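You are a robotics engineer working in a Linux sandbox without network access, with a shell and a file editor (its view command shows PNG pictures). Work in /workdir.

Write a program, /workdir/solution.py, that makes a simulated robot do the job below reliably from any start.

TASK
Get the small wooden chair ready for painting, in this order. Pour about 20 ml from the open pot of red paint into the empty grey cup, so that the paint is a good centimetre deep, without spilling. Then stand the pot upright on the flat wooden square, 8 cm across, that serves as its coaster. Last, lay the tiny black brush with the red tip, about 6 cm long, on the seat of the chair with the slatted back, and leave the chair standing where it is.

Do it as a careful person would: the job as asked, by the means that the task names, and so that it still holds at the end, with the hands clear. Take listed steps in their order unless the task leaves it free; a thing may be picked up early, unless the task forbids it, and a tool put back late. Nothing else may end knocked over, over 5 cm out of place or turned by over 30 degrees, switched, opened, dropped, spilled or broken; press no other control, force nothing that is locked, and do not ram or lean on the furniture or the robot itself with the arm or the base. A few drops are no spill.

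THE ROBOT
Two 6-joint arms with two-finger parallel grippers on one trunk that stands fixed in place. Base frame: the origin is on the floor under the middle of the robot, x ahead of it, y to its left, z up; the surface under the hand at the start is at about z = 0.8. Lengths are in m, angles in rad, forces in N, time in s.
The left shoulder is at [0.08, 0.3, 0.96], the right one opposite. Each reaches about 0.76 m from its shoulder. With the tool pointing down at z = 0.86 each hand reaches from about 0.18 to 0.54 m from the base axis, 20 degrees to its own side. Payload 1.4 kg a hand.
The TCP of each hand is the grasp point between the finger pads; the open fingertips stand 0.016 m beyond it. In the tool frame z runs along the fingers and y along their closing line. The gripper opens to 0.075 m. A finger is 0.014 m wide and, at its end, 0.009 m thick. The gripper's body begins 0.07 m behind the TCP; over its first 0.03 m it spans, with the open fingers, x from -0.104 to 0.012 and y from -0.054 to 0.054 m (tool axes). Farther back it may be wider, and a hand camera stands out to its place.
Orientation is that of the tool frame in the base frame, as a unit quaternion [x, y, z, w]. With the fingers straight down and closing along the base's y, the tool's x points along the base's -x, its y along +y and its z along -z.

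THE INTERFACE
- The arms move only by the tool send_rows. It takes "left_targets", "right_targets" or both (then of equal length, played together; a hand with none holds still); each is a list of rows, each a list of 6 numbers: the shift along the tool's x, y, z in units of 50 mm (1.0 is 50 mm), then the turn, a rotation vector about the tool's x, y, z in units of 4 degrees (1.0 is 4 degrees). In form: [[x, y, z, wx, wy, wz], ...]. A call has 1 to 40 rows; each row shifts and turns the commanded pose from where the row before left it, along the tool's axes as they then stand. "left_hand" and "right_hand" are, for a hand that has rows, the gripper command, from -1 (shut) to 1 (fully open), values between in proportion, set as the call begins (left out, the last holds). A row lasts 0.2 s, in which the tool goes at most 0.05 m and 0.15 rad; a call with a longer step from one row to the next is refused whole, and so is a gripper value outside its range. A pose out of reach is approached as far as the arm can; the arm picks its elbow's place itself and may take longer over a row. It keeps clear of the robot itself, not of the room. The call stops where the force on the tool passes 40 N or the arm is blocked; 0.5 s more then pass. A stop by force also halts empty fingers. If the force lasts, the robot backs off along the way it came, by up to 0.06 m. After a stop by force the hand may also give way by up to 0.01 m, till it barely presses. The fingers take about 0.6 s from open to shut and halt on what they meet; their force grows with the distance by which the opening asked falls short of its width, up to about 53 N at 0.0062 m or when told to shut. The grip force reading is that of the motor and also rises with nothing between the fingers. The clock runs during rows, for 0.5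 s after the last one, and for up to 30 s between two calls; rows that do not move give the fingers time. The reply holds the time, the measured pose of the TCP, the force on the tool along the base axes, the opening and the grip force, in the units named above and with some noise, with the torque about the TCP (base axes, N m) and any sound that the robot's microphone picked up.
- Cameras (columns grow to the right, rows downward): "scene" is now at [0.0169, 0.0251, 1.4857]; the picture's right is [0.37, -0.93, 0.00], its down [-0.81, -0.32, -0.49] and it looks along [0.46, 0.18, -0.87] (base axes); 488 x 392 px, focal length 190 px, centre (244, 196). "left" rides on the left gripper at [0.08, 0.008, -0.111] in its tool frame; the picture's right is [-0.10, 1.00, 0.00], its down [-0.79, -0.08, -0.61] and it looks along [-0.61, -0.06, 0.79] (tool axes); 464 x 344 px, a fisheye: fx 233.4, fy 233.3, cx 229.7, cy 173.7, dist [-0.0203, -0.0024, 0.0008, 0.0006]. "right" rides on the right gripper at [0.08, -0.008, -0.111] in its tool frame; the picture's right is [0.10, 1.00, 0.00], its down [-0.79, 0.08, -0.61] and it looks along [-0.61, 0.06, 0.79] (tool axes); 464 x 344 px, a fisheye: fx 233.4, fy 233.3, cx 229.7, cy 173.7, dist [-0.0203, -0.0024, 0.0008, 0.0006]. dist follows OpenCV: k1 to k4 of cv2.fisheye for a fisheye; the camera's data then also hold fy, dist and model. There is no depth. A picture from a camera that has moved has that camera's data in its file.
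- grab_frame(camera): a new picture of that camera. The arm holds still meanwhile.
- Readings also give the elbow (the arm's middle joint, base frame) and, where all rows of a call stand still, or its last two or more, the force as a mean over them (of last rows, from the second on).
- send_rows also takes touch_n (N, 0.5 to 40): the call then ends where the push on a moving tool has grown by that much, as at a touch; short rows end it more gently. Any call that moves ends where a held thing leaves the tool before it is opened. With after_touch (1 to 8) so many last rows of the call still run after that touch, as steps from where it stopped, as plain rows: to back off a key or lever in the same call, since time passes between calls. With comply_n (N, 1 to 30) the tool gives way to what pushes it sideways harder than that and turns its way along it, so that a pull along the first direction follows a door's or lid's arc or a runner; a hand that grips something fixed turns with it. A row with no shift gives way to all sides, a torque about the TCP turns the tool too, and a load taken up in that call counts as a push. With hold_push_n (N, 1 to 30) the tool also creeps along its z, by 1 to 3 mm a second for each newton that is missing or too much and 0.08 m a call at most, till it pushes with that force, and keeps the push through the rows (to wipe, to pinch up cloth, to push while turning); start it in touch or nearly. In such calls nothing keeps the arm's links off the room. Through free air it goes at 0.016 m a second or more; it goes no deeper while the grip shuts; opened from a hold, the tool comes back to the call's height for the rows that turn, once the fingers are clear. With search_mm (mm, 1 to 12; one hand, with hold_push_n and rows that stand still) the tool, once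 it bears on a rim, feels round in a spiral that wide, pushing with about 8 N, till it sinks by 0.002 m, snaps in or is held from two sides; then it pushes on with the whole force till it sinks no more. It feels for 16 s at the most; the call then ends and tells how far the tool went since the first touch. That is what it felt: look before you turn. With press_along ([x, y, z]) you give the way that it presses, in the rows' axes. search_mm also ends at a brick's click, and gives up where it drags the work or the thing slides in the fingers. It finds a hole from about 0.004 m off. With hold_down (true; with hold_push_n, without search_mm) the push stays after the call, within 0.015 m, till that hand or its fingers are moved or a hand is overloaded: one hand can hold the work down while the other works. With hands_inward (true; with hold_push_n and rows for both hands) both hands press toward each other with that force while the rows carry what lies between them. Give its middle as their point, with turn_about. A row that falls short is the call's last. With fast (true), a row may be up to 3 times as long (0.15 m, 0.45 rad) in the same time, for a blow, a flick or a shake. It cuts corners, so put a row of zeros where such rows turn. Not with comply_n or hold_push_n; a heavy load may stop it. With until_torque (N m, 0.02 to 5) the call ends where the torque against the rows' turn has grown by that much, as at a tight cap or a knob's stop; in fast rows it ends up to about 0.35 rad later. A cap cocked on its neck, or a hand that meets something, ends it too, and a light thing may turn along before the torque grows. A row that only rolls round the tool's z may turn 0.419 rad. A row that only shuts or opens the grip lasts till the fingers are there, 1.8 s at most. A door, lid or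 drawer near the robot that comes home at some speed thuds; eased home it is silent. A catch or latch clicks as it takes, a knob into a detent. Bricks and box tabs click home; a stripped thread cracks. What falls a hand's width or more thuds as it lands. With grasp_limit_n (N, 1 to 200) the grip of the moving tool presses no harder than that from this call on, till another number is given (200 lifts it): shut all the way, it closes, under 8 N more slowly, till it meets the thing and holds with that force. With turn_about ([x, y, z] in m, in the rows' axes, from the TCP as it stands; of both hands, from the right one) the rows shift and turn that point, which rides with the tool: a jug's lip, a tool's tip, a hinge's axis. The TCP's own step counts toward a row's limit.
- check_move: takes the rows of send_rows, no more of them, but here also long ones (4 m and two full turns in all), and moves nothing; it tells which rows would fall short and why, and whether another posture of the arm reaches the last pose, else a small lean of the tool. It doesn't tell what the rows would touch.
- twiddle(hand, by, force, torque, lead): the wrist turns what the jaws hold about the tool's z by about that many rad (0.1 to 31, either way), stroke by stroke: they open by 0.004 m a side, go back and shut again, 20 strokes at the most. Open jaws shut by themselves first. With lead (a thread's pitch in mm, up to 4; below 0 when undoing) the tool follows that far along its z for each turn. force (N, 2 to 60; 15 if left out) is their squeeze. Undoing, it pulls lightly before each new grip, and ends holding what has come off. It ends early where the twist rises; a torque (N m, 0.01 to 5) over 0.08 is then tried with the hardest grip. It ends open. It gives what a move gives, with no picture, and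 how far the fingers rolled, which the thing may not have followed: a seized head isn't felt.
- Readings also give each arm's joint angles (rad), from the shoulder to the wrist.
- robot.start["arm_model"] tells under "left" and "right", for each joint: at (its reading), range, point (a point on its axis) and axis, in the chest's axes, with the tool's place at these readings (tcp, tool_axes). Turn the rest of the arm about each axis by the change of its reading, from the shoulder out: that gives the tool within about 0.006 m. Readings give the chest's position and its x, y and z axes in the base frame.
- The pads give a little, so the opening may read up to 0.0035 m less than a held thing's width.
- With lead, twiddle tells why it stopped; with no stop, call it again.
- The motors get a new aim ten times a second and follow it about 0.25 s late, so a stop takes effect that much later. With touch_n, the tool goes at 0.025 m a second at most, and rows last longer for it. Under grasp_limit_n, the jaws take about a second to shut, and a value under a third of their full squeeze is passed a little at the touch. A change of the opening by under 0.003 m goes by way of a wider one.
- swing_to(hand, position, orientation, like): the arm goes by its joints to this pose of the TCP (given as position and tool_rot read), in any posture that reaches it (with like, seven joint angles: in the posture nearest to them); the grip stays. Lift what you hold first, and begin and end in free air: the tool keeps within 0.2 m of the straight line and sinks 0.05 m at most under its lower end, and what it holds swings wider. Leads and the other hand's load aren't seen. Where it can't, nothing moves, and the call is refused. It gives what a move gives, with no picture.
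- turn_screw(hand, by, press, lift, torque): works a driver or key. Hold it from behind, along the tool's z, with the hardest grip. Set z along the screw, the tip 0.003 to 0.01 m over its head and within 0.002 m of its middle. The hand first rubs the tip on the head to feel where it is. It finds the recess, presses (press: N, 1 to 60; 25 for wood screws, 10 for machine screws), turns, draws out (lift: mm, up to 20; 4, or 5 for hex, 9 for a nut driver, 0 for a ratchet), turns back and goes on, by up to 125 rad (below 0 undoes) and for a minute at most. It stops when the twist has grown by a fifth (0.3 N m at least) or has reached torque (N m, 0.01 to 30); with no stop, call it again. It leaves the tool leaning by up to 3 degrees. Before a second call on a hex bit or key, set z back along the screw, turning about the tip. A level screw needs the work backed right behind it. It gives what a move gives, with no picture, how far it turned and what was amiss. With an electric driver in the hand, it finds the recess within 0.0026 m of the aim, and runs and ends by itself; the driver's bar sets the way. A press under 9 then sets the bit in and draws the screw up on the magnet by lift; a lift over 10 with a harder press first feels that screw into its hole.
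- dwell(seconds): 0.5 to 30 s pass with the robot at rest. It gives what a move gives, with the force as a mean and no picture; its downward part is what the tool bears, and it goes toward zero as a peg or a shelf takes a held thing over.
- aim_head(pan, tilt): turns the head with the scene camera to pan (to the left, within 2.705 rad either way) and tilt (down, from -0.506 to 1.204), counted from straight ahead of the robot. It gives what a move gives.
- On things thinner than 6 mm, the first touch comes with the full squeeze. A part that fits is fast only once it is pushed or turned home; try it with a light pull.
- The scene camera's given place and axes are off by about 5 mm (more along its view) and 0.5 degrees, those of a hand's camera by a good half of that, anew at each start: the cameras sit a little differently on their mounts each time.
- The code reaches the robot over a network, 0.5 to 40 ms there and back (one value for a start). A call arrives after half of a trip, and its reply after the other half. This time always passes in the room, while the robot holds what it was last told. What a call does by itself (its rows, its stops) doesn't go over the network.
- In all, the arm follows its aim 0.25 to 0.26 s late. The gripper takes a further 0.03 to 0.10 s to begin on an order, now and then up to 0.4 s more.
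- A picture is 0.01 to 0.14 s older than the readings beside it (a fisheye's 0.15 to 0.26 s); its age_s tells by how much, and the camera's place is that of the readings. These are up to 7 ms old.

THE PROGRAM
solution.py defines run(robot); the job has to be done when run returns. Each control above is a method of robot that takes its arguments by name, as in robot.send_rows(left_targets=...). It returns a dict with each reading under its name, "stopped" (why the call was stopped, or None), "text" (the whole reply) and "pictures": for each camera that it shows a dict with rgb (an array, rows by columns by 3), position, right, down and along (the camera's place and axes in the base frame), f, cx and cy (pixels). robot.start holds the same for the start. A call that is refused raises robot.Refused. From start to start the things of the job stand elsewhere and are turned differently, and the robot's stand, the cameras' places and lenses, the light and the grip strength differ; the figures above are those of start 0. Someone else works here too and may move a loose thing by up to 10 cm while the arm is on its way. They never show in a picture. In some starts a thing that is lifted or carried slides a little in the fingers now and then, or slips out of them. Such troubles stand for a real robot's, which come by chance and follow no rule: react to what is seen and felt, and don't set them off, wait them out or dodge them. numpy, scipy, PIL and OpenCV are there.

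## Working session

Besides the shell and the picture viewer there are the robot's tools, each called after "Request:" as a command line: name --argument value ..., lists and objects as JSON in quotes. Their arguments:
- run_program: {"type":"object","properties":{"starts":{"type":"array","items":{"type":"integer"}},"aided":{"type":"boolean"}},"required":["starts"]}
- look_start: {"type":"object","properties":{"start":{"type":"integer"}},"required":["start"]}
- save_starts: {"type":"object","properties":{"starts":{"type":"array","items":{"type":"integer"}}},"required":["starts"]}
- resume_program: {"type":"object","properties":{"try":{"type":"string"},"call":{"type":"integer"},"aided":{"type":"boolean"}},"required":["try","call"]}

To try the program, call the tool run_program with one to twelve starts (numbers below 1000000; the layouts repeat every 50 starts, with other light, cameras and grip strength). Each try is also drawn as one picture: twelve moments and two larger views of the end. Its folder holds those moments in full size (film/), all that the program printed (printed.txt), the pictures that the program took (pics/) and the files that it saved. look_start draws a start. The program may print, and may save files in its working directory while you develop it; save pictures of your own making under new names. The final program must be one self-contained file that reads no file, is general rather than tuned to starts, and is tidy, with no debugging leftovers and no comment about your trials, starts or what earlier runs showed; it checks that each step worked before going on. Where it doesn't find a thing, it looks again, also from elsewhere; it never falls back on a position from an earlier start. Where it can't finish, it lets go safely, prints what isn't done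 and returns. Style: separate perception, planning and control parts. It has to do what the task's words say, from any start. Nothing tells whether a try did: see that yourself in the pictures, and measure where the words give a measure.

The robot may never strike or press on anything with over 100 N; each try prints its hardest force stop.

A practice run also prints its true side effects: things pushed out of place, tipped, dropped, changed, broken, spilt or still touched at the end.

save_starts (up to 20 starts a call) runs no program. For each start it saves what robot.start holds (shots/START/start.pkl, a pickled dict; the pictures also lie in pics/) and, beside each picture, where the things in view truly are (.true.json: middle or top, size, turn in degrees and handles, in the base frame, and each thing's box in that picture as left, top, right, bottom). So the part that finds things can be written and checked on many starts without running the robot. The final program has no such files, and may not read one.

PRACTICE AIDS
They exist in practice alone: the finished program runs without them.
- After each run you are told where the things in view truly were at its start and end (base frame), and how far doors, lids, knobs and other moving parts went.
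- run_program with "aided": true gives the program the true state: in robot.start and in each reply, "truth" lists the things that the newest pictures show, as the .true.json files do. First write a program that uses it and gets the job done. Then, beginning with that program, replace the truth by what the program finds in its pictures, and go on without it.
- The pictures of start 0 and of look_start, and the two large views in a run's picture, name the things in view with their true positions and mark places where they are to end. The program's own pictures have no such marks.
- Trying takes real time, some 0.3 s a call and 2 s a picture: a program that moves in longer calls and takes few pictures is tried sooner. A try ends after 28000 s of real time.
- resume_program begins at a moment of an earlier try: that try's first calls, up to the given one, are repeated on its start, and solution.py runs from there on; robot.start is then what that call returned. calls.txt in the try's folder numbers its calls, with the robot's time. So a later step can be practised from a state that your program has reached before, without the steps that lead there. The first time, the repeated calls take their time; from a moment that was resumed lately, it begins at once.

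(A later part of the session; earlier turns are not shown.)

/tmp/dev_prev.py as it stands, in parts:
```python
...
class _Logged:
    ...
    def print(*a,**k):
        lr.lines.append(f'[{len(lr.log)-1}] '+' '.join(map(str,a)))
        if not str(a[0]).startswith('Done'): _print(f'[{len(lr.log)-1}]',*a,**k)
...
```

View /workdir/pics/b.png

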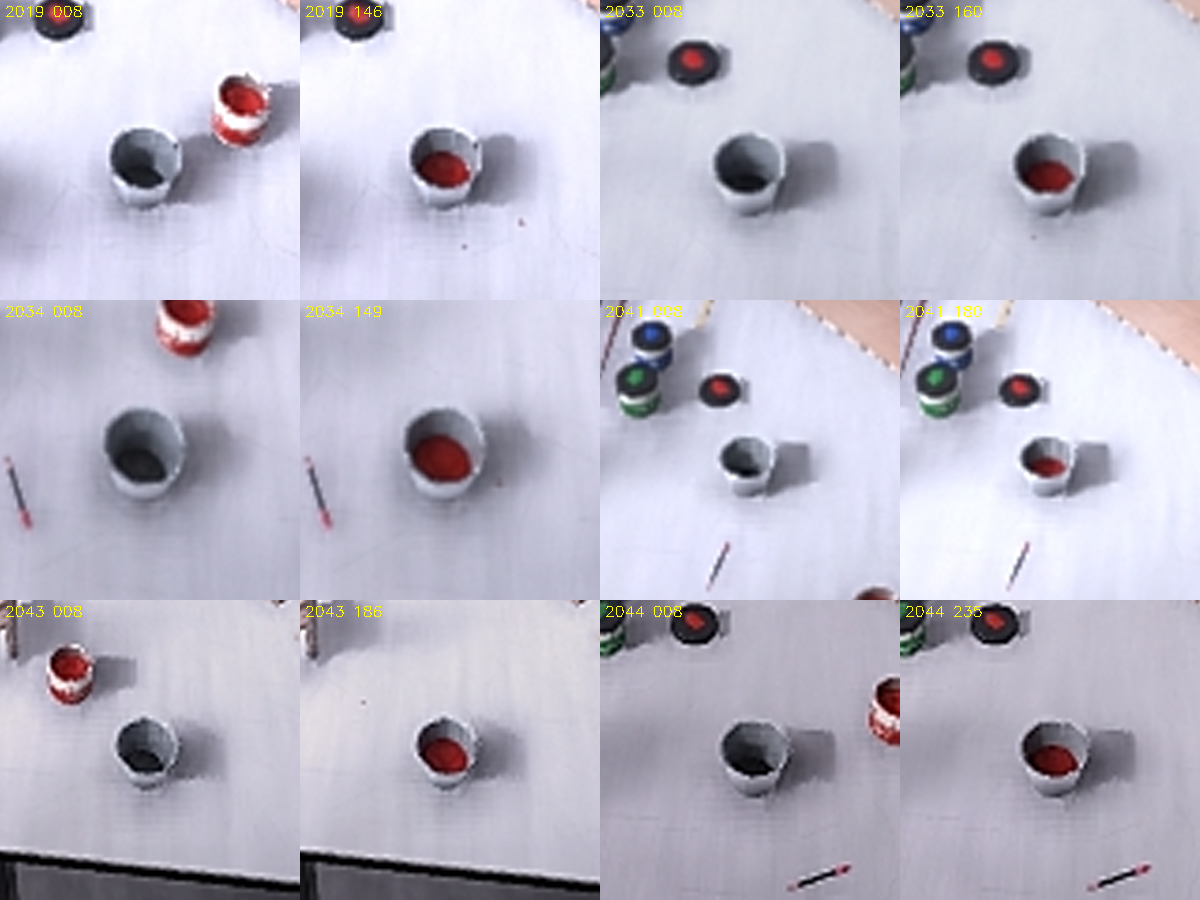

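Request:
run_program --starts '[3045,3046,3047,3048,3049,3005,3006,3018,3030,3039,3001,3069]'

```text
start 3045: the program ran to its end; ended at 469 s after 194 calls; force stops 0; side effects: none; picture: runs/046_start3045/film.png
truly, at the start (base frame, m): pot of red paint middle [0.623, 0.045, 0.823], turned -10.0 degrees; paint mixing cup middle [0.459, 0.004, 0.823], turned -175.0 degrees; seat blank middle [0.551, -0.182, 0.804], turned 31.0 degrees; stubby brush middle [0.576, 0.25, 0.802], turned 84.0 degrees; small wooden chair middle [0.565, 0.407, 0.885], turned -75.0 degrees; rinsing glass middle [0.715, 0.355, 0.846], turned 180.0 degrees; lid of the green paint middle [0.72, 0.245, 0.845], turned 180.0 degrees; pot of green paint middle [0.72, 0.245, 0.823], turned 180.0 degrees; lid of the red paint middle [0.75, 0.15, 0.806], turned -180.0 degrees; model table middle [0.76, 0.475, 0.85], turned 172.0 degrees; lid of the blue paint middle [0.8, 0.245, 0.845], turned 180.0 degrees; pot of blue paint middle [0.8, 0.245, 0.823], turned 180.0 degrees
truly, at the end (base frame, m): pot of red paint middle [0.556, -0.181, 0.832], turned 174.0 degrees; paint mixing cup middle [0.459, 0.004, 0.823], turned -175.0 degrees; seat blank middle [0.551, -0.182, 0.804], turned 31.0 degrees; stubby brush middle [0.593, 0.428, 0.873], turned -59.0 degrees; small wooden chair middle [0.565, 0.407, 0.885], turned -75.0 degrees
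truly, parts that move: teach arm hand turns from 0 (shut) to 110 (open) degrees: 0 at the start, 0 to 0 on the way, 0 at the end; teach arm fore link turns from 0 (shut) to 100 (open) degrees: 0 at the start, 0 to 0 on the way, 0 at the end; teach arm upper link turns from 0 (shut) to 60 (open) degrees: -0 at the start, -0 to -0 on the way, -0 at the end
Done: pouring the paint.
Done: standing the pot on its coaster.
Done: laying the brush on the chair.

start 3046: the program ran to its end; ended at 358 s after 134 calls; force stops 0; side effects: none; picture: runs/046_start3046/film.png
truly, at the start (base frame, m): pot of red paint middle [0.49, -0.144, 0.823], turned 117.0 degrees; paint mixing cup middle [0.587, -0.031, 0.823], turned 144.0 degrees; seat blank middle [0.547, -0.246, 0.804], turned -21.0 degrees; stubby brush middle [0.424, -0.042, 0.802], turned 1.0 degrees; small wooden chair middle [0.409, 0.238, 0.885], turned -77.0 degrees; rinsing glass middle [0.665, 0.255, 0.846], turned 180.0 degrees; model table middle [0.71, 0.375, 0.85], turned 172.0 degrees; lid of the green paint middle [0.67, 0.145, 0.845], turned 180.0 degrees; pot of green paint middle [0.67, 0.145, 0.823], turned 180.0 degrees; lid of the blue paint middle [0.75, 0.145, 0.845], turned 180.0 degrees; pot of blue paint middle [0.75, 0.145, 0.823], turned 180.0 degrees; lid of the red paint middle [0.7, 0.05, 0.806], turned -180.0 degrees; beeswax block middle [0.675, 0.59, 0.811], turned -85.0 degrees; blue art brush middle [0.83, 0.255, 0.805], turned -3.0 degrees; red art brush middle [0.825, 0.215, 0.805], turned 3.0 degrees; model stool middle [0.88, 0.34, 0.837], turned -168.0 degrees
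truly, at the end (base frame, m): pot of red paint middle [0.547, -0.249, 0.832], turned -145.0 degrees; paint mixing cup middle [0.587, -0.031, 0.823], turned 144.0 degrees; seat blank middle [0.547, -0.246, 0.804], turned -21.0 degrees; stubby brush middle [0.423, 0.248, 0.873], turned -97.0 degrees; small wooden chair middle [0.41, 0.238, 0.885], turned -77.0 degrees
truly, parts that move: teach arm fore link turns from 0 (shut) to 100 (open) degrees: 0 at the start, 0 to 0 on the way, 0 at the end; teach arm upper link turns from 0 (shut) to 60 (open) degrees: -0 at the start, -0 to -0 on the way, -0 at the end; teach arm hand turns from 0 (shut) to 110 (open) degrees: 0 at the start, 0 to 0 on the way, 0 at the end
Trying again: the right arm stopped: stopped in row 7 (right hand): the held thing left the tool; the commanded pose is now the measured one.
Done: pouring the paint.
Done: standing the pot on its coaster.
Done: laying the brush on the chair.

start 3047: the program ran to its end; ended at 362 s after 154 calls; force stops 0; side effects: none; picture: runs/046_start3047/film.png
truly, at the start (base frame, m): pot of red paint middle [0.424, -0.104, 0.823], turned -21.0 degrees; paint mixing cup middle [0.518, 0.037, 0.823], turned 161.0 degrees; seat blank middle [0.607, -0.196, 0.804], turned 6.0 degrees; stubby brush middle [0.418, 0.089, 0.802], turned 161.0 degrees; small wooden chair middle [0.455, 0.318, 0.885], turned 51.0 degrees; rinsing glass middle [0.665, 0.355, 0.846], turned 180.0 degrees; lid of the green paint middle [0.67, 0.245, 0.845], turned 180.0 degrees; pot of green paint middle [0.67, 0.245, 0.823], turned 180.0 degrees; lid of the red paint middle [0.7, 0.15, 0.806], turned -180.0 degrees; model table middle [0.71, 0.475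, 0.85], turned 172.0 degrees; lid of the blue paint middle [0.75, 0.245, 0.845], turned 180.0 degrees
truly, at the end (base frame, m): pot of red paint middle [0.611, -0.197, 0.832], turned -16.0 degrees; paint mixing cup middle [0.518, 0.037, 0.823], turned 161.0 degrees; seat blank middle [0.607, -0.196, 0.804], turned 5.0 degrees; stubby brush middle [0.438, 0.331, 0.873], turned -101.0 degrees; small wooden chair middle [0.45, 0.319, 0.885], turned 50.0 degrees
truly, parts that move: teach arm fore link turns from 0 (shut) to 100 (open) degrees: 0 at the start, 0 to 0 on the way, 0 at the end; teach arm hand turns from 0 (shut) to 110 (open) degrees: 0 at the start, 0 to 0 on the way, 0 at the end; teach arm upper link turns from 0 (shut) to 60 (open) degrees: -0 at the start, -0 to -0 on the way, -0 at the end
Done: pouring the paint.
Done: standing the pot on its coaster.
Done: laying the brush on the chair.

start 3048: the program ran to its end; ended at 397 s after 156 calls; force stops 0; side effects: none; picture: runs/046_start3048/film.png
truly, at the start (base frame, m): pot of red paint middle [0.365, -0.079, 0.823], turned 30.0 degrees; paint mixing cup middle [0.45, 0.177, 0.823], turned -89.0 degrees; seat blank middle [0.571, -0.063, 0.804], turned -171.0 degrees; stubby brush middle [0.403, 0.29, 0.802], turned 60.0 degrees; small wooden chair middle [0.454, 0.389, 0.885], turned -57.0 degrees; lid of the green paint middle [0.62, 0.295, 0.845], turned 180.0 degrees; pot of green paint middle [0.62, 0.295, 0.823], turned 180.0 degrees; rinsing glass middle [0.615, 0.405, 0.846], turned 180.0 degrees; lid of the red paint middle [0.65, 0.2, 0.806], turned -180.0 degrees; lid of the blue paint middle [0.7, 0.295, 0.845], turned 180.0 degrees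; pot of blue paint middle [0.7, 0.295, 0.823], turned 180.0 degrees; model table middle [0.66, 0.525, 0.85], turned 172.0 degrees
truly, at the end (base frame, m): pot of red paint middle [0.573, -0.063, 0.832], turned 172.0 degrees; paint mixing cup middle [0.45, 0.177, 0.823], turned -89.0 degrees; seat blank middle [0.571, -0.063, 0.804], turned -171.0 degrees; stubby brush middle [0.471, 0.404, 0.873], turned -64.0 degrees; small wooden chair middle [0.454, 0.389, 0.885], turned -57.0 degrees
truly, parts that move: teach arm hand turns from 0 (shut) to 110 (open) degrees: 0 at the start, 0 to 0 on the way, 0 at the end; teach arm fore link turns from 0 (shut) to 100 (open) degrees: 0 at the start, 0 to 0 on the way, 0 at the end; teach arm upper link turns from 0 (shut) to 60 (open) degrees: -0 at the start, -0 to -0 on the way, -0 at the end; teach arm swivel turns from 0 (shut) to -45 (open) degrees: -0 at the start, -0 to -0 on the way, -0 at the end
Done: pouring the paint.
Done: standing the pot on its coaster.
Done: laying the brush on the chair.

start 3049: the program ran to its end; ended at 468 s after 186 calls; force stops 0; side effects: none; picture: runs/046_start3049/film.png
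truly, at the start (base frame, m): pot of red paint middle [0.466, -0.121, 0.823], turned 96.0 degrees; paint mixing cup middle [0.461, 0.158, 0.823], turned 53.0 degrees; seat blank middle [0.663, 0.017, 0.804], turned -156.0 degrees; stubby brush middle [0.448, 0.071, 0.802], turned 170.0 degrees; small wooden chair middle [0.551, 0.271, 0.885], turned 119.0 degrees; lid of the green paint middle [0.67, 0.295, 0.845], turned 180.0 degrees; pot of green paint middle [0.67, 0.295, 0.823], turned 180.0 degrees; rinsing glass middle [0.665, 0.405, 0.846], turned 180.0 degrees; lid of the red paint middle [0.7, 0.2, 0.806], turned -180.0 degrees; lid of the blue paint middle [0.75, 0.295, 0.845], turned 180.0 degrees; pot of blue paint middle [0.75, 0.295, 0.823], turned 180.0 degrees; model table middle [0.71, 0.525, 0.85], turned 172.0 degrees
truly, at the end (base frame, m): pot of red paint middle [0.669, 0.014, 0.832], turned 76.0 degrees; paint mixing cup middle [0.461, 0.158, 0.823], turned 53.0 degrees; seat blank middle [0.665, 0.016, 0.804], turned -156.0 degrees; stubby brush middle [0.543, 0.263, 0.873], turned 91.0 degrees; small wooden chair middle [0.551, 0.271, 0.885], turned 119.0 degrees
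truly, parts that move: teach arm fore link turns from 0 (shut) to 100 (open) degrees: 0 at the start, 0 to 0 on the way, 0 at the end; teach arm upper link turns from 0 (shut) to 60 (open) degrees: -0 at the start, -0 to -0 on the way, -0 at the end; teach arm swivel turns from 0 (shut) to -45 (open) degrees: -0 at the start, -0 to -0 on the way, -0 at the end; teach arm hand turns from 0 (shut) to 110 (open) degrees: 0 at the start, 0 to 0 on the way, 0 at the end
Done: pouring the paint.
Done: standing the pot on its coaster.
Done: laying the brush on the chair.

start 3005: the program ran to its end; ended at 373 s after 153 calls; force stops 0; side effects: none; picture: runs/046_start3005/film.png
truly, at the start (base frame, m): pot of red paint middle [0.546, -0.139, 0.823], turned -136.0 degrees; paint mixing cup middle [0.454, 0.065, 0.823], turned 1.0 degrees; seat blank middle [0.676, -0.161, 0.804], turned 63.0 degrees; stubby brush middle [0.36, -0.06, 0.802], turned -105.0 degrees; small wooden chair middle [0.406, 0.192, 0.885], turned 107.0 degrees; rinsing glass middle [0.665, 0.255, 0.846], turned 180.0 degrees; lid of the green paint middle [0.67, 0.145, 0.845], turned 180.0 degrees; pot of green paint middle [0.67, 0.145, 0.823], turned 180.0 degrees; model table middle [0.71, 0.375, 0.85], turned 172.0 degrees
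truly, at the end (base frame, m): pot of red paint middle [0.672, -0.16, 0.832], turned 36.0 degrees; paint mixing cup middle [0.454, 0.065, 0.823], turned 1.0 degrees; seat blank middle [0.677, -0.161, 0.804], turned 63.0 degrees; stubby brush middle [0.389, 0.186, 0.873], turned -55.0 degrees; small wooden chair middle [0.405, 0.192, 0.885], turned 107.0 degrees
truly, parts that move: teach arm fore link turns from 0 (shut) to 100 (open) degrees: 0 at the start, 0 to 0 on the way, 0 at the end; teach arm hand turns from 0 (shut) to 110 (open) degrees: 0 at the start, 0 to 0 on the way, 0 at the end; teach arm upper link turns from 0 (shut) to 60 (open) degrees: -0 at the start, -0 to -0 on the way, -0 at the end; teach arm swivel turns from 0 (shut) to -45 (open) degrees: -0 at the start, -0 to -0 on the way, -0 at the end
Done: pouring the paint.
Done: standing the pot on its coaster.
Done: laying the brush on the chair.

start 3006: the program ran to its end; ended at 367 s after 150 calls; force stops 0; side effects: none; picture: runs/046_start3006/film.png
truly, at the start (base frame, m): pot of red paint middle [0.435, 0.036, 0.823], turned -107.0 degrees; paint mixing cup middle [0.565, 0.128, 0.823], turned -64.0 degrees; seat blank middle [0.604, -0.043, 0.804], turned 67.0 degrees; stubby brush middle [0.358, 0.095, 0.802], turned -134.0 degrees; small wooden chair middle [0.438, 0.276, 0.885], turned 160.0 degrees; rinsing glass middle [0.665, 0.355, 0.846], turned 180.0 degrees; lid of the green paint middle [0.67, 0.245, 0.845], turned 180.0 degrees; pot of green paint middle [0.67, 0.245, 0.823], turned 180.0 degrees; lid of the red paint middle [0.7, 0.15, 0.806], turned -180.0 degrees; model table middle [0.71, 0.475, 0.85], turned 172.0 degrees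; lid of the blue paint middle [0.75, 0.245, 0.845], turned 180.0 degrees
truly, at the end (base frame, m): pot of red paint middle [0.611, -0.042, 0.832], turned -1.0 degrees; paint mixing cup middle [0.565, 0.128, 0.823], turned -64.0 degrees; seat blank middle [0.605, -0.042, 0.804], turned 67.0 degrees; stubby brush middle [0.43, 0.259, 0.873], turned 133.0 degrees; small wooden chair middle [0.438, 0.276, 0.885], turned 160.0 degrees
truly, parts that move: teach arm fore link turns from 0 (shut) to 100 (open) degrees: 0 at the start, 0 to 0 on the way, 0 at the end; teach arm hand turns from 0 (shut) to 110 (open) degrees: 0 at the start, 0 to 0 on the way, 0 at the end; teach arm upper link turns from 0 (shut) to 60 (open) degrees: -0 at the start, -0 to -0 on the way, -0 at the end; teach arm swivel turns from 0 (shut) to -45 (open) degrees: -0 at the start, -0 to -0 on the way, -0 at the end
Done: pouring the paint.
Done: standing the pot on its coaster.
Done: laying the brush on the chair.

start 3018: the program ran to its end; ended at 497 s after 207 calls; force stops 0; side effects: none; picture: runs/046_start3018/film.png
truly, at the start (base frame, m): pot of red paint middle [0.568, -0.108, 0.823], turned -56.0 degrees; paint mixing cup middle [0.55, 0.128, 0.823], turned -81.0 degrees; seat blank middle [0.638, -0.21, 0.804], turned 0.0 degrees; stubby brush middle [0.412, 0.008, 0.802], turned -38.0 degrees; small wooden chair middle [0.527, 0.285, 0.885], turned 84.0 degrees; rinsing glass middle [0.715, 0.305, 0.846], turned 180.0 degrees; lid of the green paint middle [0.72, 0.195, 0.845], turned 180.0 degrees; pot of green paint middle [0.72, 0.195, 0.823], turned 180.0 degrees; model table middle [0.76, 0.425, 0.85], turned 172.0 degrees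; lid of the red paint middle [0.75, 0.1, 0.806], turned -180.0 degrees; lid of the blue paint middle [0.8, 0.195, 0.845], turned 180.0 degrees; pot of blue paint middle [0.8, 0.195, 0.823], turned 180.0 degrees
truly, at the end (base frame, m): pot of red paint middle [0.646, -0.208, 0.832], turned 43.0 degrees; paint mixing cup middle [0.55, 0.128, 0.823], turned -81.0 degrees; seat blank middle [0.638, -0.21, 0.804], turned 0.0 degrees; stubby brush middle [0.509, 0.287, 0.873], turned 65.0 degrees; small wooden chair middle [0.524, 0.287, 0.885], turned 84.0 degrees
truly, parts that move: teach arm hand turns from 0 (shut) to 110 (open) degrees: 0 at the start, 0 to 0 on the way, 0 at the end; teach arm fore link turns from 0 (shut) to 100 (open) degrees: 0 at the start, 0 to 0 on the way, 0 at the end
Done: pouring the paint.
Trying again: the right arm stopped: stopped in row 7 (right hand): the held thing left the tool; the commanded pose is now the measured one.
Done: standing the pot on its coaster.
Done: laying the brush on the chair.

start 3030: the program ran to its end; ended at 454 s after 173 calls; force stops 0; side effects: none; picture: runs/046_start3030/film.png
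truly, at the start (base frame, m): pot of red paint middle [0.504, -0.085, 0.823], turned -158.0 degrees; paint mixing cup middle [0.581, 0.004, 0.823], turned -125.0 degrees; seat blank middle [0.59, -0.268, 0.804], turned 73.0 degrees; stubby brush middle [0.369, 0.166, 0.802], turned -97.0 degrees; small wooden chair middle [0.557, 0.35, 0.885], turned -103.0 degrees; rinsing glass middle [0.665, 0.355, 0.846], turned 180.0 degrees; lid of the green paint middle [0.67, 0.245, 0.845], turned 180.0 degrees; pot of green paint middle [0.67, 0.245, 0.823], turned 180.0 degrees; lid of the red paint middle [0.7, 0.15, 0.806], turned -180.0 degrees; lid of the blue paint middle [0.75, 0.245, 0.845], turned 180.0 degrees; model table middle [0.71, 0.475, 0.85], turned 172.0 degrees; pot of blue paint middle [0.75, 0.245, 0.823], turned 180.0 degrees; red art brush middle [0.825, 0.315, 0.805], turned 3.0 degrees
truly, at the end (base frame, m): pot of red paint middle [0.596, -0.269, 0.832], turned 24.0 degrees; paint mixing cup middle [0.581, 0.004, 0.823], turned -125.0 degrees; seat blank middle [0.59, -0.268, 0.804], turned 73.0 degrees; stubby brush middle [0.583, 0.346, 0.873], turned 107.0 degrees; small wooden chair middle [0.557, 0.351, 0.885], turned -103.0 degrees
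truly, parts that move: teach arm fore link turns from 0 (shut) to 100 (open) degrees: 0 at the start, 0 to 0 on the way, 0 at the end; teach arm hand turns from 0 (shut) to 110 (open) degrees: 0 at the start, 0 to 0 on the way, 0 at the end; teach arm swivel turns from 0 (shut) to -45 (open) degrees: -0 at the start, -0 to -0 on the way, -0 at the end; teach arm upper link turns from 0 (shut) to 60 (open) degrees: -0 at the start, -0 to -0 on the way, -0 at the end; turntable plate turns from 0 (shut) to 90 (open) degrees: 0 at the start, 0 to 0 on the way, 0 at the end
Done: pouring the paint.
Trying again: the right arm stopped: stopped in row 7 (right hand): the held thing left the tool; the commanded pose is now the measured one.
Done: standing the pot on its coaster.
Done: laying the brush on the chair.

start 3039: the program ran to its end; ended at 414 s after 182 calls; force stops 0; side effects: none; picture: runs/046_start3039/film.png
truly, at the start (base frame, m): pot of red paint middle [0.62, -0.204, 0.823], turned 179.0 degrees; paint mixing cup middle [0.496, -0.053, 0.823], turned -63.0 degrees; seat blank middle [0.674, -0.359, 0.804], turned -157.0 degrees; stubby brush middle [0.657, -0.045, 0.802], turned -155.0 degrees; small wooden chair middle [0.486, 0.232, 0.885], turned -139.0 degrees
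truly, at the end (base frame, m): pot of red paint middle [0.678, -0.359, 0.832], turned -174.0 degrees; paint mixing cup middle [0.496, -0.053, 0.823], turned -63.0 degrees; seat blank middle [0.674, -0.359, 0.804], turned -158.0 degrees; stubby brush middle [0.495, 0.211, 0.873], turned -157.0 degrees; small wooden chair middle [0.489, 0.231, 0.885], turned -139.0 degrees
truly, parts that move: teach arm hand turns from 0 (shut) to 110 (open) degrees: 0 at the start, 0 to 0 on the way, 0 at the end; teach arm fore link turns from 0 (shut) to 100 (open) degrees: 0 at the start, 0 to 0 on the way, 0 at the end; teach arm upper link turns from 0 (shut) to 60 (open) degrees: -0 at the start, -0 to -0 on the way, -0 at the end; teach arm swivel turns from 0 (shut) to -45 (open) degrees: -0 at the start, -0 to -0 on the way, -0 at the end
Done: pouring the paint.
Done: standing the pot on its coaster.
Done: laying the brush on the chair.

start 3001: the program ran to its end; ended at 440 s after 187 calls; force stops 0; side effects: none; picture: runs/046_start3001/film.png
truly, at the start (base frame, m): pot of red paint middle [0.571, -0.218, 0.823], turned -3.0 degrees; paint mixing cup middle [0.466, 0.088, 0.823], turned -106.0 degrees; seat blank middle [0.636, -0.124, 0.804], turned 45.0 degrees; stubby brush middle [0.61, 0.081, 0.802], turned 15.0 degrees; small wooden chair middle [0.579, 0.17, 0.885], turned 34.0 degrees; rinsing glass middle [0.715, 0.305, 0.846], turned 180.0 degrees; lid of the green paint middle [0.72, 0.195, 0.845], turned 180.0 degrees; pot of green paint middle [0.72, 0.195, 0.823], turned 180.0 degrees; model table middle [0.76, 0.425, 0.85], turned 172.0 degrees; lid of the red paint middle [0.75, 0.1, 0.806], turned -180.0 degrees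; lid of the blue paint middle [0.8, 0.195, 0.845], turned 180.0 degrees; pot of blue paint middle [0.8, 0.195, 0.823], turned 180.0 degrees
truly, at the end (base frame, m): pot of red paint middle [0.636, -0.122, 0.832], turned -134.0 degrees; paint mixing cup middle [0.466, 0.088, 0.823], turned -106.0 degrees; seat blank middle [0.637, -0.124, 0.804], turned 45.0 degrees; stubby brush middle [0.564, 0.184, 0.873], turned 15.0 degrees; small wooden chair middle [0.579, 0.17, 0.885], turned 34.0 degrees
truly, parts that move: teach arm fore link turns from 0 (shut) to 100 (open) degrees: 0 at the start, 0 to 0 on the way, 0 at the end; teach arm upper link turns from 0 (shut) to 60 (open) degrees: -0 at the start, -0 to -0 on the way, -0 at the end; teach arm swivel turns from 0 (shut) to -45 (open) degrees: -0 at the start, -0 to -0 on the way, -0 at the end; teach arm hand turns from 0 (shut) to 110 (open) degrees: 0 at the start, 0 to 0 on the way, 0 at the end
Done: pouring the paint.
Done: standing the pot on its coaster.
Done: laying the brush on the chair.

start 3069: the program ran to its end; ended at 408 s after 154 calls; force stops 0; side effects: none; picture: runs/046_start3069/film.png
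truly, at the start (base frame, m): pot of red paint middle [0.546, -0.081, 0.823], turned 70.0 degrees; paint mixing cup middle [0.477, 0.004, 0.823], turned -25.0 degrees; seat blank middle [0.532, -0.293, 0.804], turned -114.0 degrees; stubby brush middle [0.302, 0.18, 0.802], turned 80.0 degrees; small wooden chair middle [0.401, 0.22, 0.885], turned -127.0 degrees; rinsing glass middle [0.615, 0.305, 0.846], turned 180.0 degrees; lid of the green paint middle [0.62, 0.195, 0.845], turned 180.0 degrees; pot of green paint middle [0.62, 0.195, 0.823], turned 180.0 degrees; model table middle [0.66, 0.425, 0.85], turned 172.0 degrees; lid of the blue paint middle [0.7, 0.195, 0.845], turned 180.0 degrees; pot of blue paint middle [0.7, 0.195, 0.823], turned 180.0 degrees; lid of the red paint middle [0.65, 0.1, 0.806], turned -180.0 degrees; red art brush middle [0.775, 0.265, 0.805], turned 3.0 degrees; blue art brush middle [0.78, 0.305, 0.805], turned -3.0 degrees; model stool middle [0.83, 0.39, 0.837], turned -168.0 degrees; beeswax block middle [0.625, 0.64, 0.811], turned -85.0 degrees
truly, at the end (base frame, m): pot of red paint middle [0.533, -0.29, 0.832], turned -18.0 degrees; paint mixing cup middle [0.477, 0.004, 0.823], turned -25.0 degrees; seat blank middle [0.532, -0.293, 0.804], turned -114.0 degrees; stubby brush middle [0.412, 0.209, 0.873], turned 83.0 degrees; small wooden chair middle [0.401, 0.22, 0.885], turned -127.0 degrees
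truly, parts that move: teach arm fore link turns from 0 (shut) to 100 (open) degrees: 0 at the start, 0 to 0 on the way, 0 at the end; teach arm hand turns from 0 (shut) to 110 (open) degrees: 0 at the start, 0 to 0 on the way, 0 at the end; teach arm upper link turns from 0 (shut) to 60 (open) degrees: -0 at the start, -0 to -0 on the way, -0 at the end; teach arm swivel turns from 0 (shut) to -45 (open) degrees: -0 at the start, -0 to -0 on the way, -0 at the end
Done: pouring the paint.
Done: standing the pot on its coaster.
Done: laying the brush on the chair.
```

```bash
cd /workdir && export OMP_NUM_THREADS=1 OPENBLAS_NUM_THREADS=1; python -m dev.fin 046; python -m dev.hd2 046
```

```text
3001 mm [17.2, 17.7, 17.3, 15.3, 17.6, 17.9] ml [25, 25, 25, 22, 25, 26]
3005 mm [15.3, 18.2] ml [22, 26]
3006 mm [14.5, 13.3] ml [20, 18]
3018 mm [16.2, 13.9, 17.0, 15.3] ml [23, 19, 24, 22]
3030 mm [17.2, 17.5] ml [25, 25]
3039 mm [16.8, 18.6] ml [24, 27]
3045 mm [15.3, 15.2] ml [22, 21]
3046 mm [14.7] ml [21]
3047 mm [14.9, 15.7] ml [21, 22]
3048 mm [17.7, 17.1] ml [25, 25]
3049 mm [16.3, 15.3, 17.1, 17.5, 15.2, 15.4] ml [23, 22, 24, 25, 21, 22]
3069 mm [14.6, 15.8, 15.8] ml [20, 22, 22]
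3001 [0.0, 0.0, 16.3, 16.2, 15.5, 15.4] 21.7
3005 [0.0, 15.7, 15.6, 14.6, 14.8] 20.7
3006 [0.0, 12.3, 12.2, 11.6, 11.6] 15.8
3018 [0.0, 0.0, 13.1, 13.1, 13.2, 13.3, 13.2, 13.3] 18.4
3030 [0.0, 11.7, 11.8, 11.6, 11.7, 11.5, 11.6] 15.8
3039 [0.0, 0.0, 14.2, 14.3, 13.4, 13.5] 18.7
3045 [0.0, 0.0, 14.4, 14.3, 14.3, 14.4] 20.1
3046 [0.0, 0.0, np.int64(0), 0.0, 13.6] 18.8
3047 [0.0, 12.9, 13.0, 13.0, 13.0] 17.9
3048 [0.0, 13.6, 13.3, 13.7, 13.7] 19.0
3049 [0.0, 0.0, 15.3, 15.1, 15.1, 15.1] 21.2
3069 [0.0, 0.0, 14.5, 14.5, 13.5] 18.7
```

View /workdir/pics/a.png

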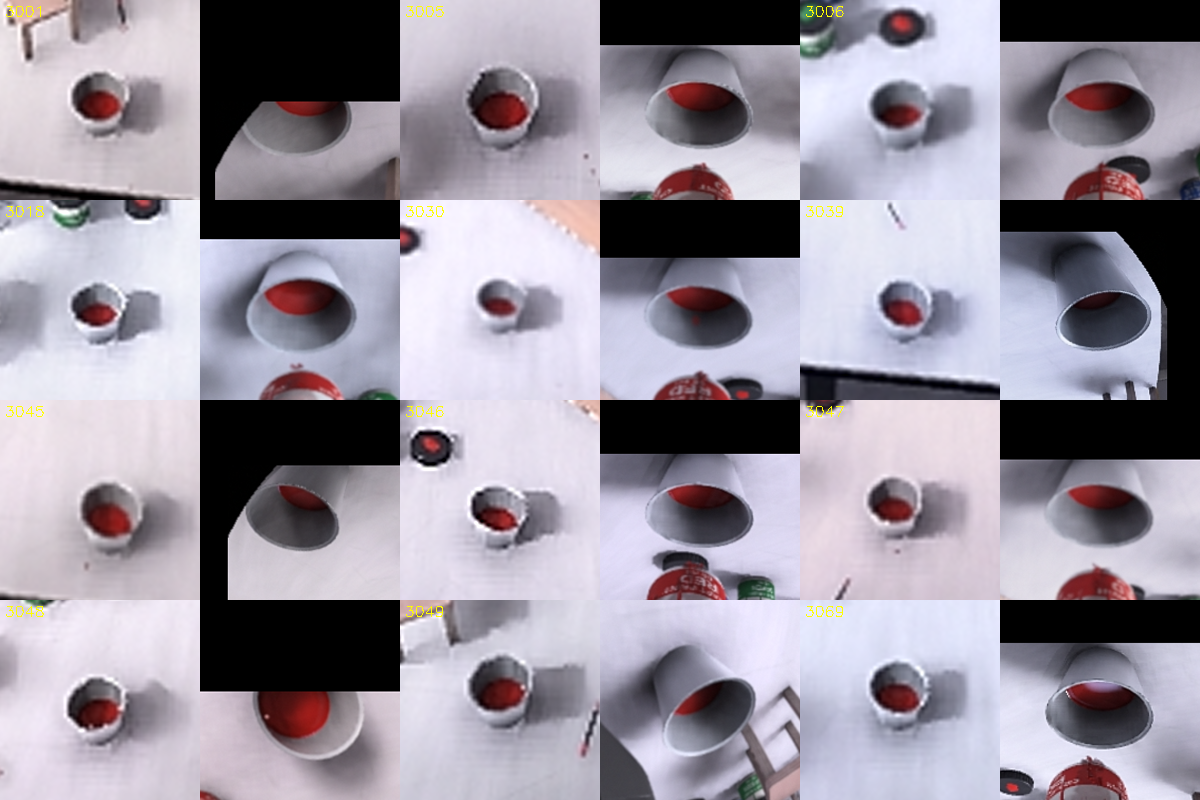

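```bash
cd /workdir && cat > /tmp/off.py <<'EOF'
import numpy as np
D={2019:(.418,.207,83,.401,.22,-127),2033:(.475,.404,111,.457,.39,-38),2034:(.46,.228,-177,.45,.214,-27),2035:(.488,.276,-113,.497,.26,40),2036:(.527,.272,32,.546,.262,62),2037:(.467,.331,-90,.455,.34,-120),2038:(.412,.162,62,.425,.166,93),2040:(.597,.317,-149,.595,.341,-167),2041:(.571,.387,-41,.572,.369,-10),2042:(.511,.232,-91,.488,.22,-73),2043:(.57,.187,-79,.55,.175,-49),2044:(.473,.326,-45,.473,.303,-23),
3045:(.593,.428,-59,.565,.407,-75),3046:(.423,.248,-97,.41,.238,-77),3047:(.438,.331,-101,.45,.319,50),3048:(.471,.404,-64,.454,.389,-57),3049:(.543,.263,91,.551,.271,119),3005:(.389,.186,-55,.405,.192,107),3006:(.43,.259,133,.438,.276,160),3018:(.509,.287,65,.524,.287,84),3030:(.583,.346,107,.557,.351,-103),3039:(.495,.211,-157,.489,.231,-139),3001:(.564,.184,15,.579,.17,34),3069:(.412,.209,83,.401,.22,-127)}
for n,(x,y,a,X,Y,A) in D.items():
    A_=np.radians(A); s=np.array([np.cos(A_),np.sin(A_)]); f=np.array([-s[1],s[0]]); d=np.array([x-X,y-Y])*1000
    r=np.radians((a-A+90)%180-90); u,v=d@s,d@f-7
    print(n,'aside %5.1f front %5.1f dist %4.1f turn %4.0f  overhang side %5.1f front %5.1f'%(u,v,np.hypot(u,v),np.degrees(r),abs(u)+30*abs(np.cos(r))-36,v+30*abs(np.sin(r))-34))
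EOF
python /tmp/off.py; grep -n "def on_seat\|def seat_place\|SEAT" src/*.py | head -30; ls runs/046_start3045/pics | tail -14; ls runs/046_start3045/film
```

```text
2019 aside   0.2 front  14.4 dist 14.4 turn   30  overhang side  -9.9 front  -4.6
2033 aside   5.6 front  15.1 dist 16.1 turn  -31  overhang side  -4.7 front  -3.4
2034 aside   2.6 front  10.0 dist 10.3 turn   30  overhang side  -7.5 front  -9.0
2035 aside   3.4 front  11.0 dist 11.6 turn   27  overhang side  -5.9 front  -9.3
2036 aside  -0.1 front  14.5 dist 14.5 turn  -30  overhang side  -9.9 front  -4.5
2037 aside   1.8 front   7.9 dist  8.1 turn   30  overhang side  -8.2 front -11.1
2038 aside  -3.3 front   6.2 dist  7.0 turn  -31  overhang side  -7.0 front -12.4
2040 aside   3.5 front  16.8 dist 17.2 turn   18  overhang side  -4.0 front  -7.9
2041 aside  -4.1 front  10.6 dist 11.3 turn  -31  overhang side  -6.2 front  -8.0
2042 aside  -4.8 front  18.5 dist 19.1 turn  -18  overhang side  -2.7 front  -6.2
2043 aside   4.1 front  16.0 dist 16.5 turn  -30  overhang side  -6.0 front  -3.0
2044 aside  -9.0 front  14.2 dist 16.8 turn  -22  overhang side   0.8 front  -8.6
3045 aside -13.0 front  25.5 dist 28.6 turn   16  overhang side   5.9 front  -0.2
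3046 aside  -6.8 front   7.9 dist 10.4 turn  -20  overhang side  -1.0 front -15.8
3047 aside   1.5 front   9.9 dist 10.0 turn   29  overhang side  -8.3 front  -9.5
3048 aside  -3.3 front  15.4 dist 15.8 turn   -7  overhang side  -2.9 front -14.9
3049 aside  -3.1 front   3.9 dist  5.0 turn  -28  overhang side  -6.4 front -16.0
3005 aside  -1.1 front  10.1 dist 10.1 turn   18  overhang side  -6.4 front -14.7
3006 aside   1.7 front  11.7 dist 11.8 turn  -27  overhang side  -7.6 front  -8.7
3018 aside  -1.6 front   7.9 dist  8.1 turn  -19  overhang side  -6.1 front -16.3
3030 aside  -1.0 front  19.5 dist 19.5 turn   30  overhang side  -9.0 front   0.5
3039 aside   8.6 front  12.0 dist 14.8 turn  -18  overhang side   1.1 front -12.7
3001 aside  -4.6 front  13.0 dist 13.8 turn  -19  overhang side  -3.0 front -11.2
3069 aside   2.2 front   8.4 dist  8.7 turn   30  overhang side  -7.9 front -10.6
src/a_geometry.py:31:SEAT_HALF, SEAT_HEIGHT, CHAIR_HEIGHT, CHAIR_BACK = (0.0365, 0.0345), 0.070, 0.170, (-0.033, -0.047)
src/b1_outlines.py:177:        return np.interp(z, [SEAT_HEIGHT, CHAIR_HEIGHT], CHAIR_BACK), y, z
src/b1_outlines.py:179:    seat = [beam((0, 0, SEAT_HEIGHT - 0.007), (0, 0, SEAT_HEIGHT), *SEAT_HALF)]
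src/b1_outlines.py:180:    legs = [beam((x, y, 0), (x, y, SEAT_HEIGHT), 0.005, 0.005)
src/b1_outlines.py:182:    back = [beam(rake(y, SEAT_HEIGHT), rake(y, CHAIR_HEIGHT), 0.0045, 0.0055) for y in (-0.0295, 0.0295)]
src/b1_outlines.py:293:              patch(0.018, SEAT_HEIGHT),
src/b2_fit.py:176:    places = chair.points(vector(*grid(*[np.arange(-half, half, 0.0025) for half in SEAT_HALF]), SEAT_HEIGHT))
src/c1_paths.py:70:    seat = Block(chair @ Pose(vector(0.0, 0.0, SEAT_HEIGHT / 2)), SEAT_HALF + (SEAT_HEIGHT / 2,))
src/c1_paths.py:71:    rise = (CHAIR_HEIGHT - SEAT_HEIGHT) / 2
src/c1_paths.py:72:    back = chair @ Pose(vector(-0.040, 0.0, SEAT_HEIGHT + rise), turn([0.0, -0.17, 0.0]))
src/c1_paths.py:73:    return [seat, Block(back, (0.006, SEAT_HALF[1], rise + 0.001))]
src/c2_plans.py:203:            middles = vector(ahead, aside, SEAT_HEIGHT + BRUSH_RADIUS + BRUSH_HALF * np.abs(np.sin(dips)))
src/c2_plans.py:206:            eye_height = grip.tool(poses).point(CAMERA_IN_TOOL)[:, 2] - TABLE_Z - SEAT_HEIGHT
src/e_task.py:13:TOP_HEIGHT = {COASTER: COASTER_HEIGHT, CHAIR: SEAT_HEIGHT}
src/e_task.py:14:MOST_OFF_COASTER, MOST_OFF_SEAT = (0.014, 0.018, 0.022), 0.026
src/e_task.py:447:        if np.abs(place).max() > MOST_OFF_SEAT:
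191_left.json
191_left.png
193_left.json
193_left.png
195_left.json
195_left.png
213_left.json
213_left.png
215_left.json
215_left.png
217_left.json
217_left.png
227_left.json
227_left.png
00_0s.png
01_31s.png
02_60s.png
03_86s.png
04_112s.png
05_136s.png
06_166s.png
07_216s.png
08_258s.png
09_307s.png
10_379s.png
11_469s.png
```

```bash
cd /workdir && sed -n 120,260p src/c2_plans.py
```

```text
    def vantage(self, side, spot):
        """The best rating and tool pose for a look down at a spot of the table."""
        azimuths, pitches = grid(ALL_ROUND, rad([0, 10, 20, 30, 40]))
        rot = tool_rotation(azimuths, pitches)
        tools = Pose(on_table(*spot).pos + 0.25 * rot[..., 2] / rot[..., 2:, 2], rot)
        return best_of(tools, self.checker(side, FULL_OPENING).rate(tools) * np.cos(pitches) ** 3)

    def lookout(self, side, opening, load, tool, lean):
        """A pose well behind the tool's for the first close look. Till then the hand's place
        among the things is in doubt by centimetres, so it needs much room."""
        backs, asides, ups = grid([0.0, 0.03, 0.06], [0.0, -0.03, 0.03, -0.06, 0.06], [0.0, 0.02, 0.04])
        places = tool.pos + asides[:, None] * tool.axis(1) + ups[:, None] * UP
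        tools = Pose(places, np.tile(tool.rot, (len(places), 1, 1)))
        tools = standoff(side, tools, FAR, lean) @ Pose(-backs[:, None] * UP)
        liking = np.exp(-(backs + np.abs(asides) + ups) / 0.6)
        return best_of(tools, liking * self.checker(side, opening, load).rate(tools, 0.03))[1]

    def rate_setting(self, grip, poses, support=TableTop, landmark=None):
        """How well the hand can take or leave its thing at each of the poses."""
        checker = self.checker(grip.side, OPENINGS[grip.thing], grip.load, grip.thing, support, landmark)
        tools = grip.tool(poses)
        rating = checker.rate(tools)
        checker.correction = None
        for distance in (NEAR, FAR):
            usable = np.flatnonzero(rating)
            if len(usable):
                above = standoff(grip.side, tools[usable], distance, 3.5 * distance)
                rating[usable] = np.minimum(rating[usable], np.sqrt(checker.rate(above)))
        return rating

    def footing(self, grip, poses):
        """How well the open fingertips stand on the table. One that goes down beyond its edge
        catches on it as the jaws close, unless it is the higher of the two."""
        tips = grip.tool(poses).points(vector(0.0, np.array([-0.5, 0.5]) * OPENINGS[BRUSH], FINGERTIP))
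        raised = tips[..., 2] - tips[..., 2].min(axis=-1, keepdims=True)
        inside = (tips[..., 0] - self.scene.ground.front + 1.5 * raised).min(axis=-1)
        return np.interp(inside, [0.002, 0.011], [0.15, 1.0])

    def picking(self, grip, like=None):
        """The rating of the best way to take the thing where it stands, and its pose for that.
        The brush may be taken a little askew and to one side, since the closing fingers right it."""
        pose = self.scene.poses[grip.thing]
        if grip.thing is POT:
            poses, liking, support = pose @ Pose(vector(0.0, 0.0 * ALL_ROUND, 0.0), yawed(ALL_ROUND)), 1.0, COASTER
        else:
            turns, asides = grid(rad([0, -8, 8, -16, 16, -24, 24]), [0.0, -0.005, 0.005])
            poses = pose @ Pose(vector(0.0, asides, 0.0), yawed(turns))
            misses = sum(other.thing is BRUSH and abs(other.slope - grip.slope) < rad(2) for other in self.missed)
            liking = np.exp(-(turns / 0.6) ** 2 - (asides / 0.009) ** 2) * self.footing(grip, poses) * 0.6 ** misses
            support = CHAIR if pose.pos[2] > TABLE_Z + 0.03 else TableTop
        return best_of(poses, grip.liking * liking * self.rate_setting(grip, poses, support, grip.thing), like)

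    def pouring(self, grip, like=None):
        """The best rating for pouring, and the pose in which the pot rests over the cup."""
        azimuths, rests = grid(ALL_ROUND, rad([18, 25, 32]))
        cup = self.scene.poses[CUP]
        checker = self.checker(grip.side, 2 * POT_RADIUS, grip.load, POT, CUP, CUP)
        poses = pouring_pose(grip, cup, azimuths, rests)
        resting = grip.tool(poses)
        stages = [standoff(grip.side, resting, FAR, 0.0)]
        stages += [grip.tool(pouring_pose(grip, cup, azimuths, tilt + 0 * rests))
                   for tilt in (FIRST_DROP_TILT, FULLEST_TILT)]
        ratings = [checker.rate(resting, give=RESTING_GIVE)] + [checker.rate(stage) for stage in stages]
        flatness = np.maximum([rad(150) - resting.tilt, rad(105) - stages[-1].tilt], 0.0)
        liking = np.exp(-(flatness[0] / 0.7) ** 2 - (flatness[1] / 0.45) ** 2)
        return best_of(poses, liking * np.min(ratings, axis=0), like)

    def standing_on_coaster(self, grip, like=None):
        """The pot creeps away from the arm as it is set down, so the aim is a little short."""
        coaster = self.scene.poses[COASTER]
        yaws, leans, short = grid(ALL_ROUND, rad([0, 5, 10]), [0.003, 0.007])
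        places = coaster.point(COASTER_HEIGHT * UP) - short[:, None] * heading(yaws)
        poses = Pose(places + POT_RADIUS * np.sin(leans)[:, None] * UP, yawed(yaws) @ pitched(leans))
        liking = np.exp(-(leans / 0.15) ** 2 - ((short - 0.003) / 0.0065) ** 2)
        return best_of(poses, liking * self.rate_setting(grip, poses, COASTER, COASTER), like)

    def laying_on_seat(self, grip, like=None):
        """The brush may lie any way round, and the hand may lean about it, best with its camera
        well above the seat. Where that leaves little room or reach, the brush may lie more to
        one side and go down with one end first."""
        def choose(worth, *choices):
            yaws, leans, dips, ahead, aside = grid(*choices)
            rolls = leans - grip.slope
            middles = vector(ahead, aside, SEAT_HEIGHT + BRUSH_RADIUS + BRUSH_HALF * np.abs(np.sin(dips)))
            poses = Pose(middles, yawed(yaws) @ pitched(dips) @ turn(vector(rolls, 0.0, 0.0)))
            poses = self.scene.poses[CHAIR] @ poses @ Pose(-BRUSH.middle)
            eye_height = grip.tool(poses).point(CAMERA_IN_TOOL)[:, 2] - TABLE_Z - SEAT_HEIGHT
            liking = np.exp(-(leans / 0.6) ** 2 - (dips / 0.9) ** 2 - (np.hypot(ahead, aside) / 0.03) ** 2)
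            liking *= worth * np.interp(eye_height, [0.01, 0.055], [0.6, 1.0])
            return best_of(poses, liking * self.rate_setting(grip, poses, CHAIR, CHAIR), like)

        level = choose(1.0, ALL_ROUND[::2], rad(np.arange(-30, 31, 10)), 0.0, [0.004, 0.012], 0.0)
        if level[0] > 0.2:
            return level
        dipped = choose(0.6, ALL_ROUND, rad([0, -15, 15, -30, 30]), rad([0, -14, 14, -28, 28]),
                        [0.009, 0.015], [0.0, -0.01, 0.01])
        return max(level, dipped, key=lambda rated: rated[0])

    def looking_at_seat(self, side, opening):
        """The best rating and tool pose for a look at the seat, from high up and past the back."""
        chair = self.scene.poses[CHAIR]
        seat, back = chair.point(CHAIR.middle), chair_obstacles(chair)[1]
        azimuths, pitches, rolls = grid(ALL_ROUND[::2], rad(np.arange(0, 61, 10)), rad(np.arange(-180, 180, 45)))
        tools = Pose(seat, tool_rotation(azimuths, pitches) @ yawed(rolls)) @ Pose(vector(-0.02, 0.0, -0.15))
        eyes = tools.point(CAMERA_IN_TOOL)
        clear = np.mean([~back.hide(eyes, spot) for spot in chair.points(CHAIR.spots)], axis=0)
        liking = clear ** 3 * np.maximum(unit(eyes - seat)[:, 2], 0.0)
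        return best_of(tools, liking * self.checker(side, opening).rate(tools, 0.03))

    def stopover(self, thing, takers, users):
        """A bare place at which one of the rated grips can leave the thing for one of the others:
        its rating, the first grip and the thing's pose there."""
        places = self.scene.ground.bare_places(0.045)
        places = places[np.random.default_rng(0).permutation(len(places))[:90]]
        index, yaws = grid(np.arange(len(places)), ALL_ROUND[::2])
        poses = Pose(places[index], yawed(yaws))
        leave, take = (np.array([rating * grip.liking * self.rate_setting(grip, poses) for rating, grip in rated])
                       for rated in (takers, users))
        take = take.max(axis=0)
        if thing is POT:
            take = take.reshape(len(places), -1).max(axis=1)[index]
        origin = self.scene.poses.get(thing, self.scene.poses.get(CUP, poses[0])).pos
        rating = leave * take * np.exp(-norm(poses.pos - origin) / 2.0)
        first, best = np.unravel_index(np.argmax(rating), rating.shape)
        return rating[first, best], takers[first][1], poses[best]

    def setting_aside(self, grip, tool):
        """A pose at a bare place, near the hand if it can be, at which to leave its thing."""
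        places = self.scene.ground.bare_places(0.04)
        index, yaws = grid(np.arange(len(places)), ALL_ROUND[::3])
        poses = Pose(places[index], yawed(yaws))
        return best_of(poses, self.rate_setting(grip, poses) * np.exp(-norm(poses.pos - tool.pos) / 0.5))[1]

    def fetching(self, thing, use, held=None):
        """The grip in which to take a thing for a use and, where no one grip serves well
        enough for both, the pose at which it is to be set down and taken anew; else None."""
        grips = [grip for side in SIDES for grip in (pot_grips if thing is POT else brush_grips)(side)]
        takers = [(1.0, held)] if held else best_rated([(self.picking(grip)[0], grip) for grip in grips], 16)
        rating, grip = max(((taking * use(grip)[0], grip) for taking, grip in takers),
                           key=lambda rated: rated[0], default=(0.0, None))
        if rating < 0.4 and takers:
```

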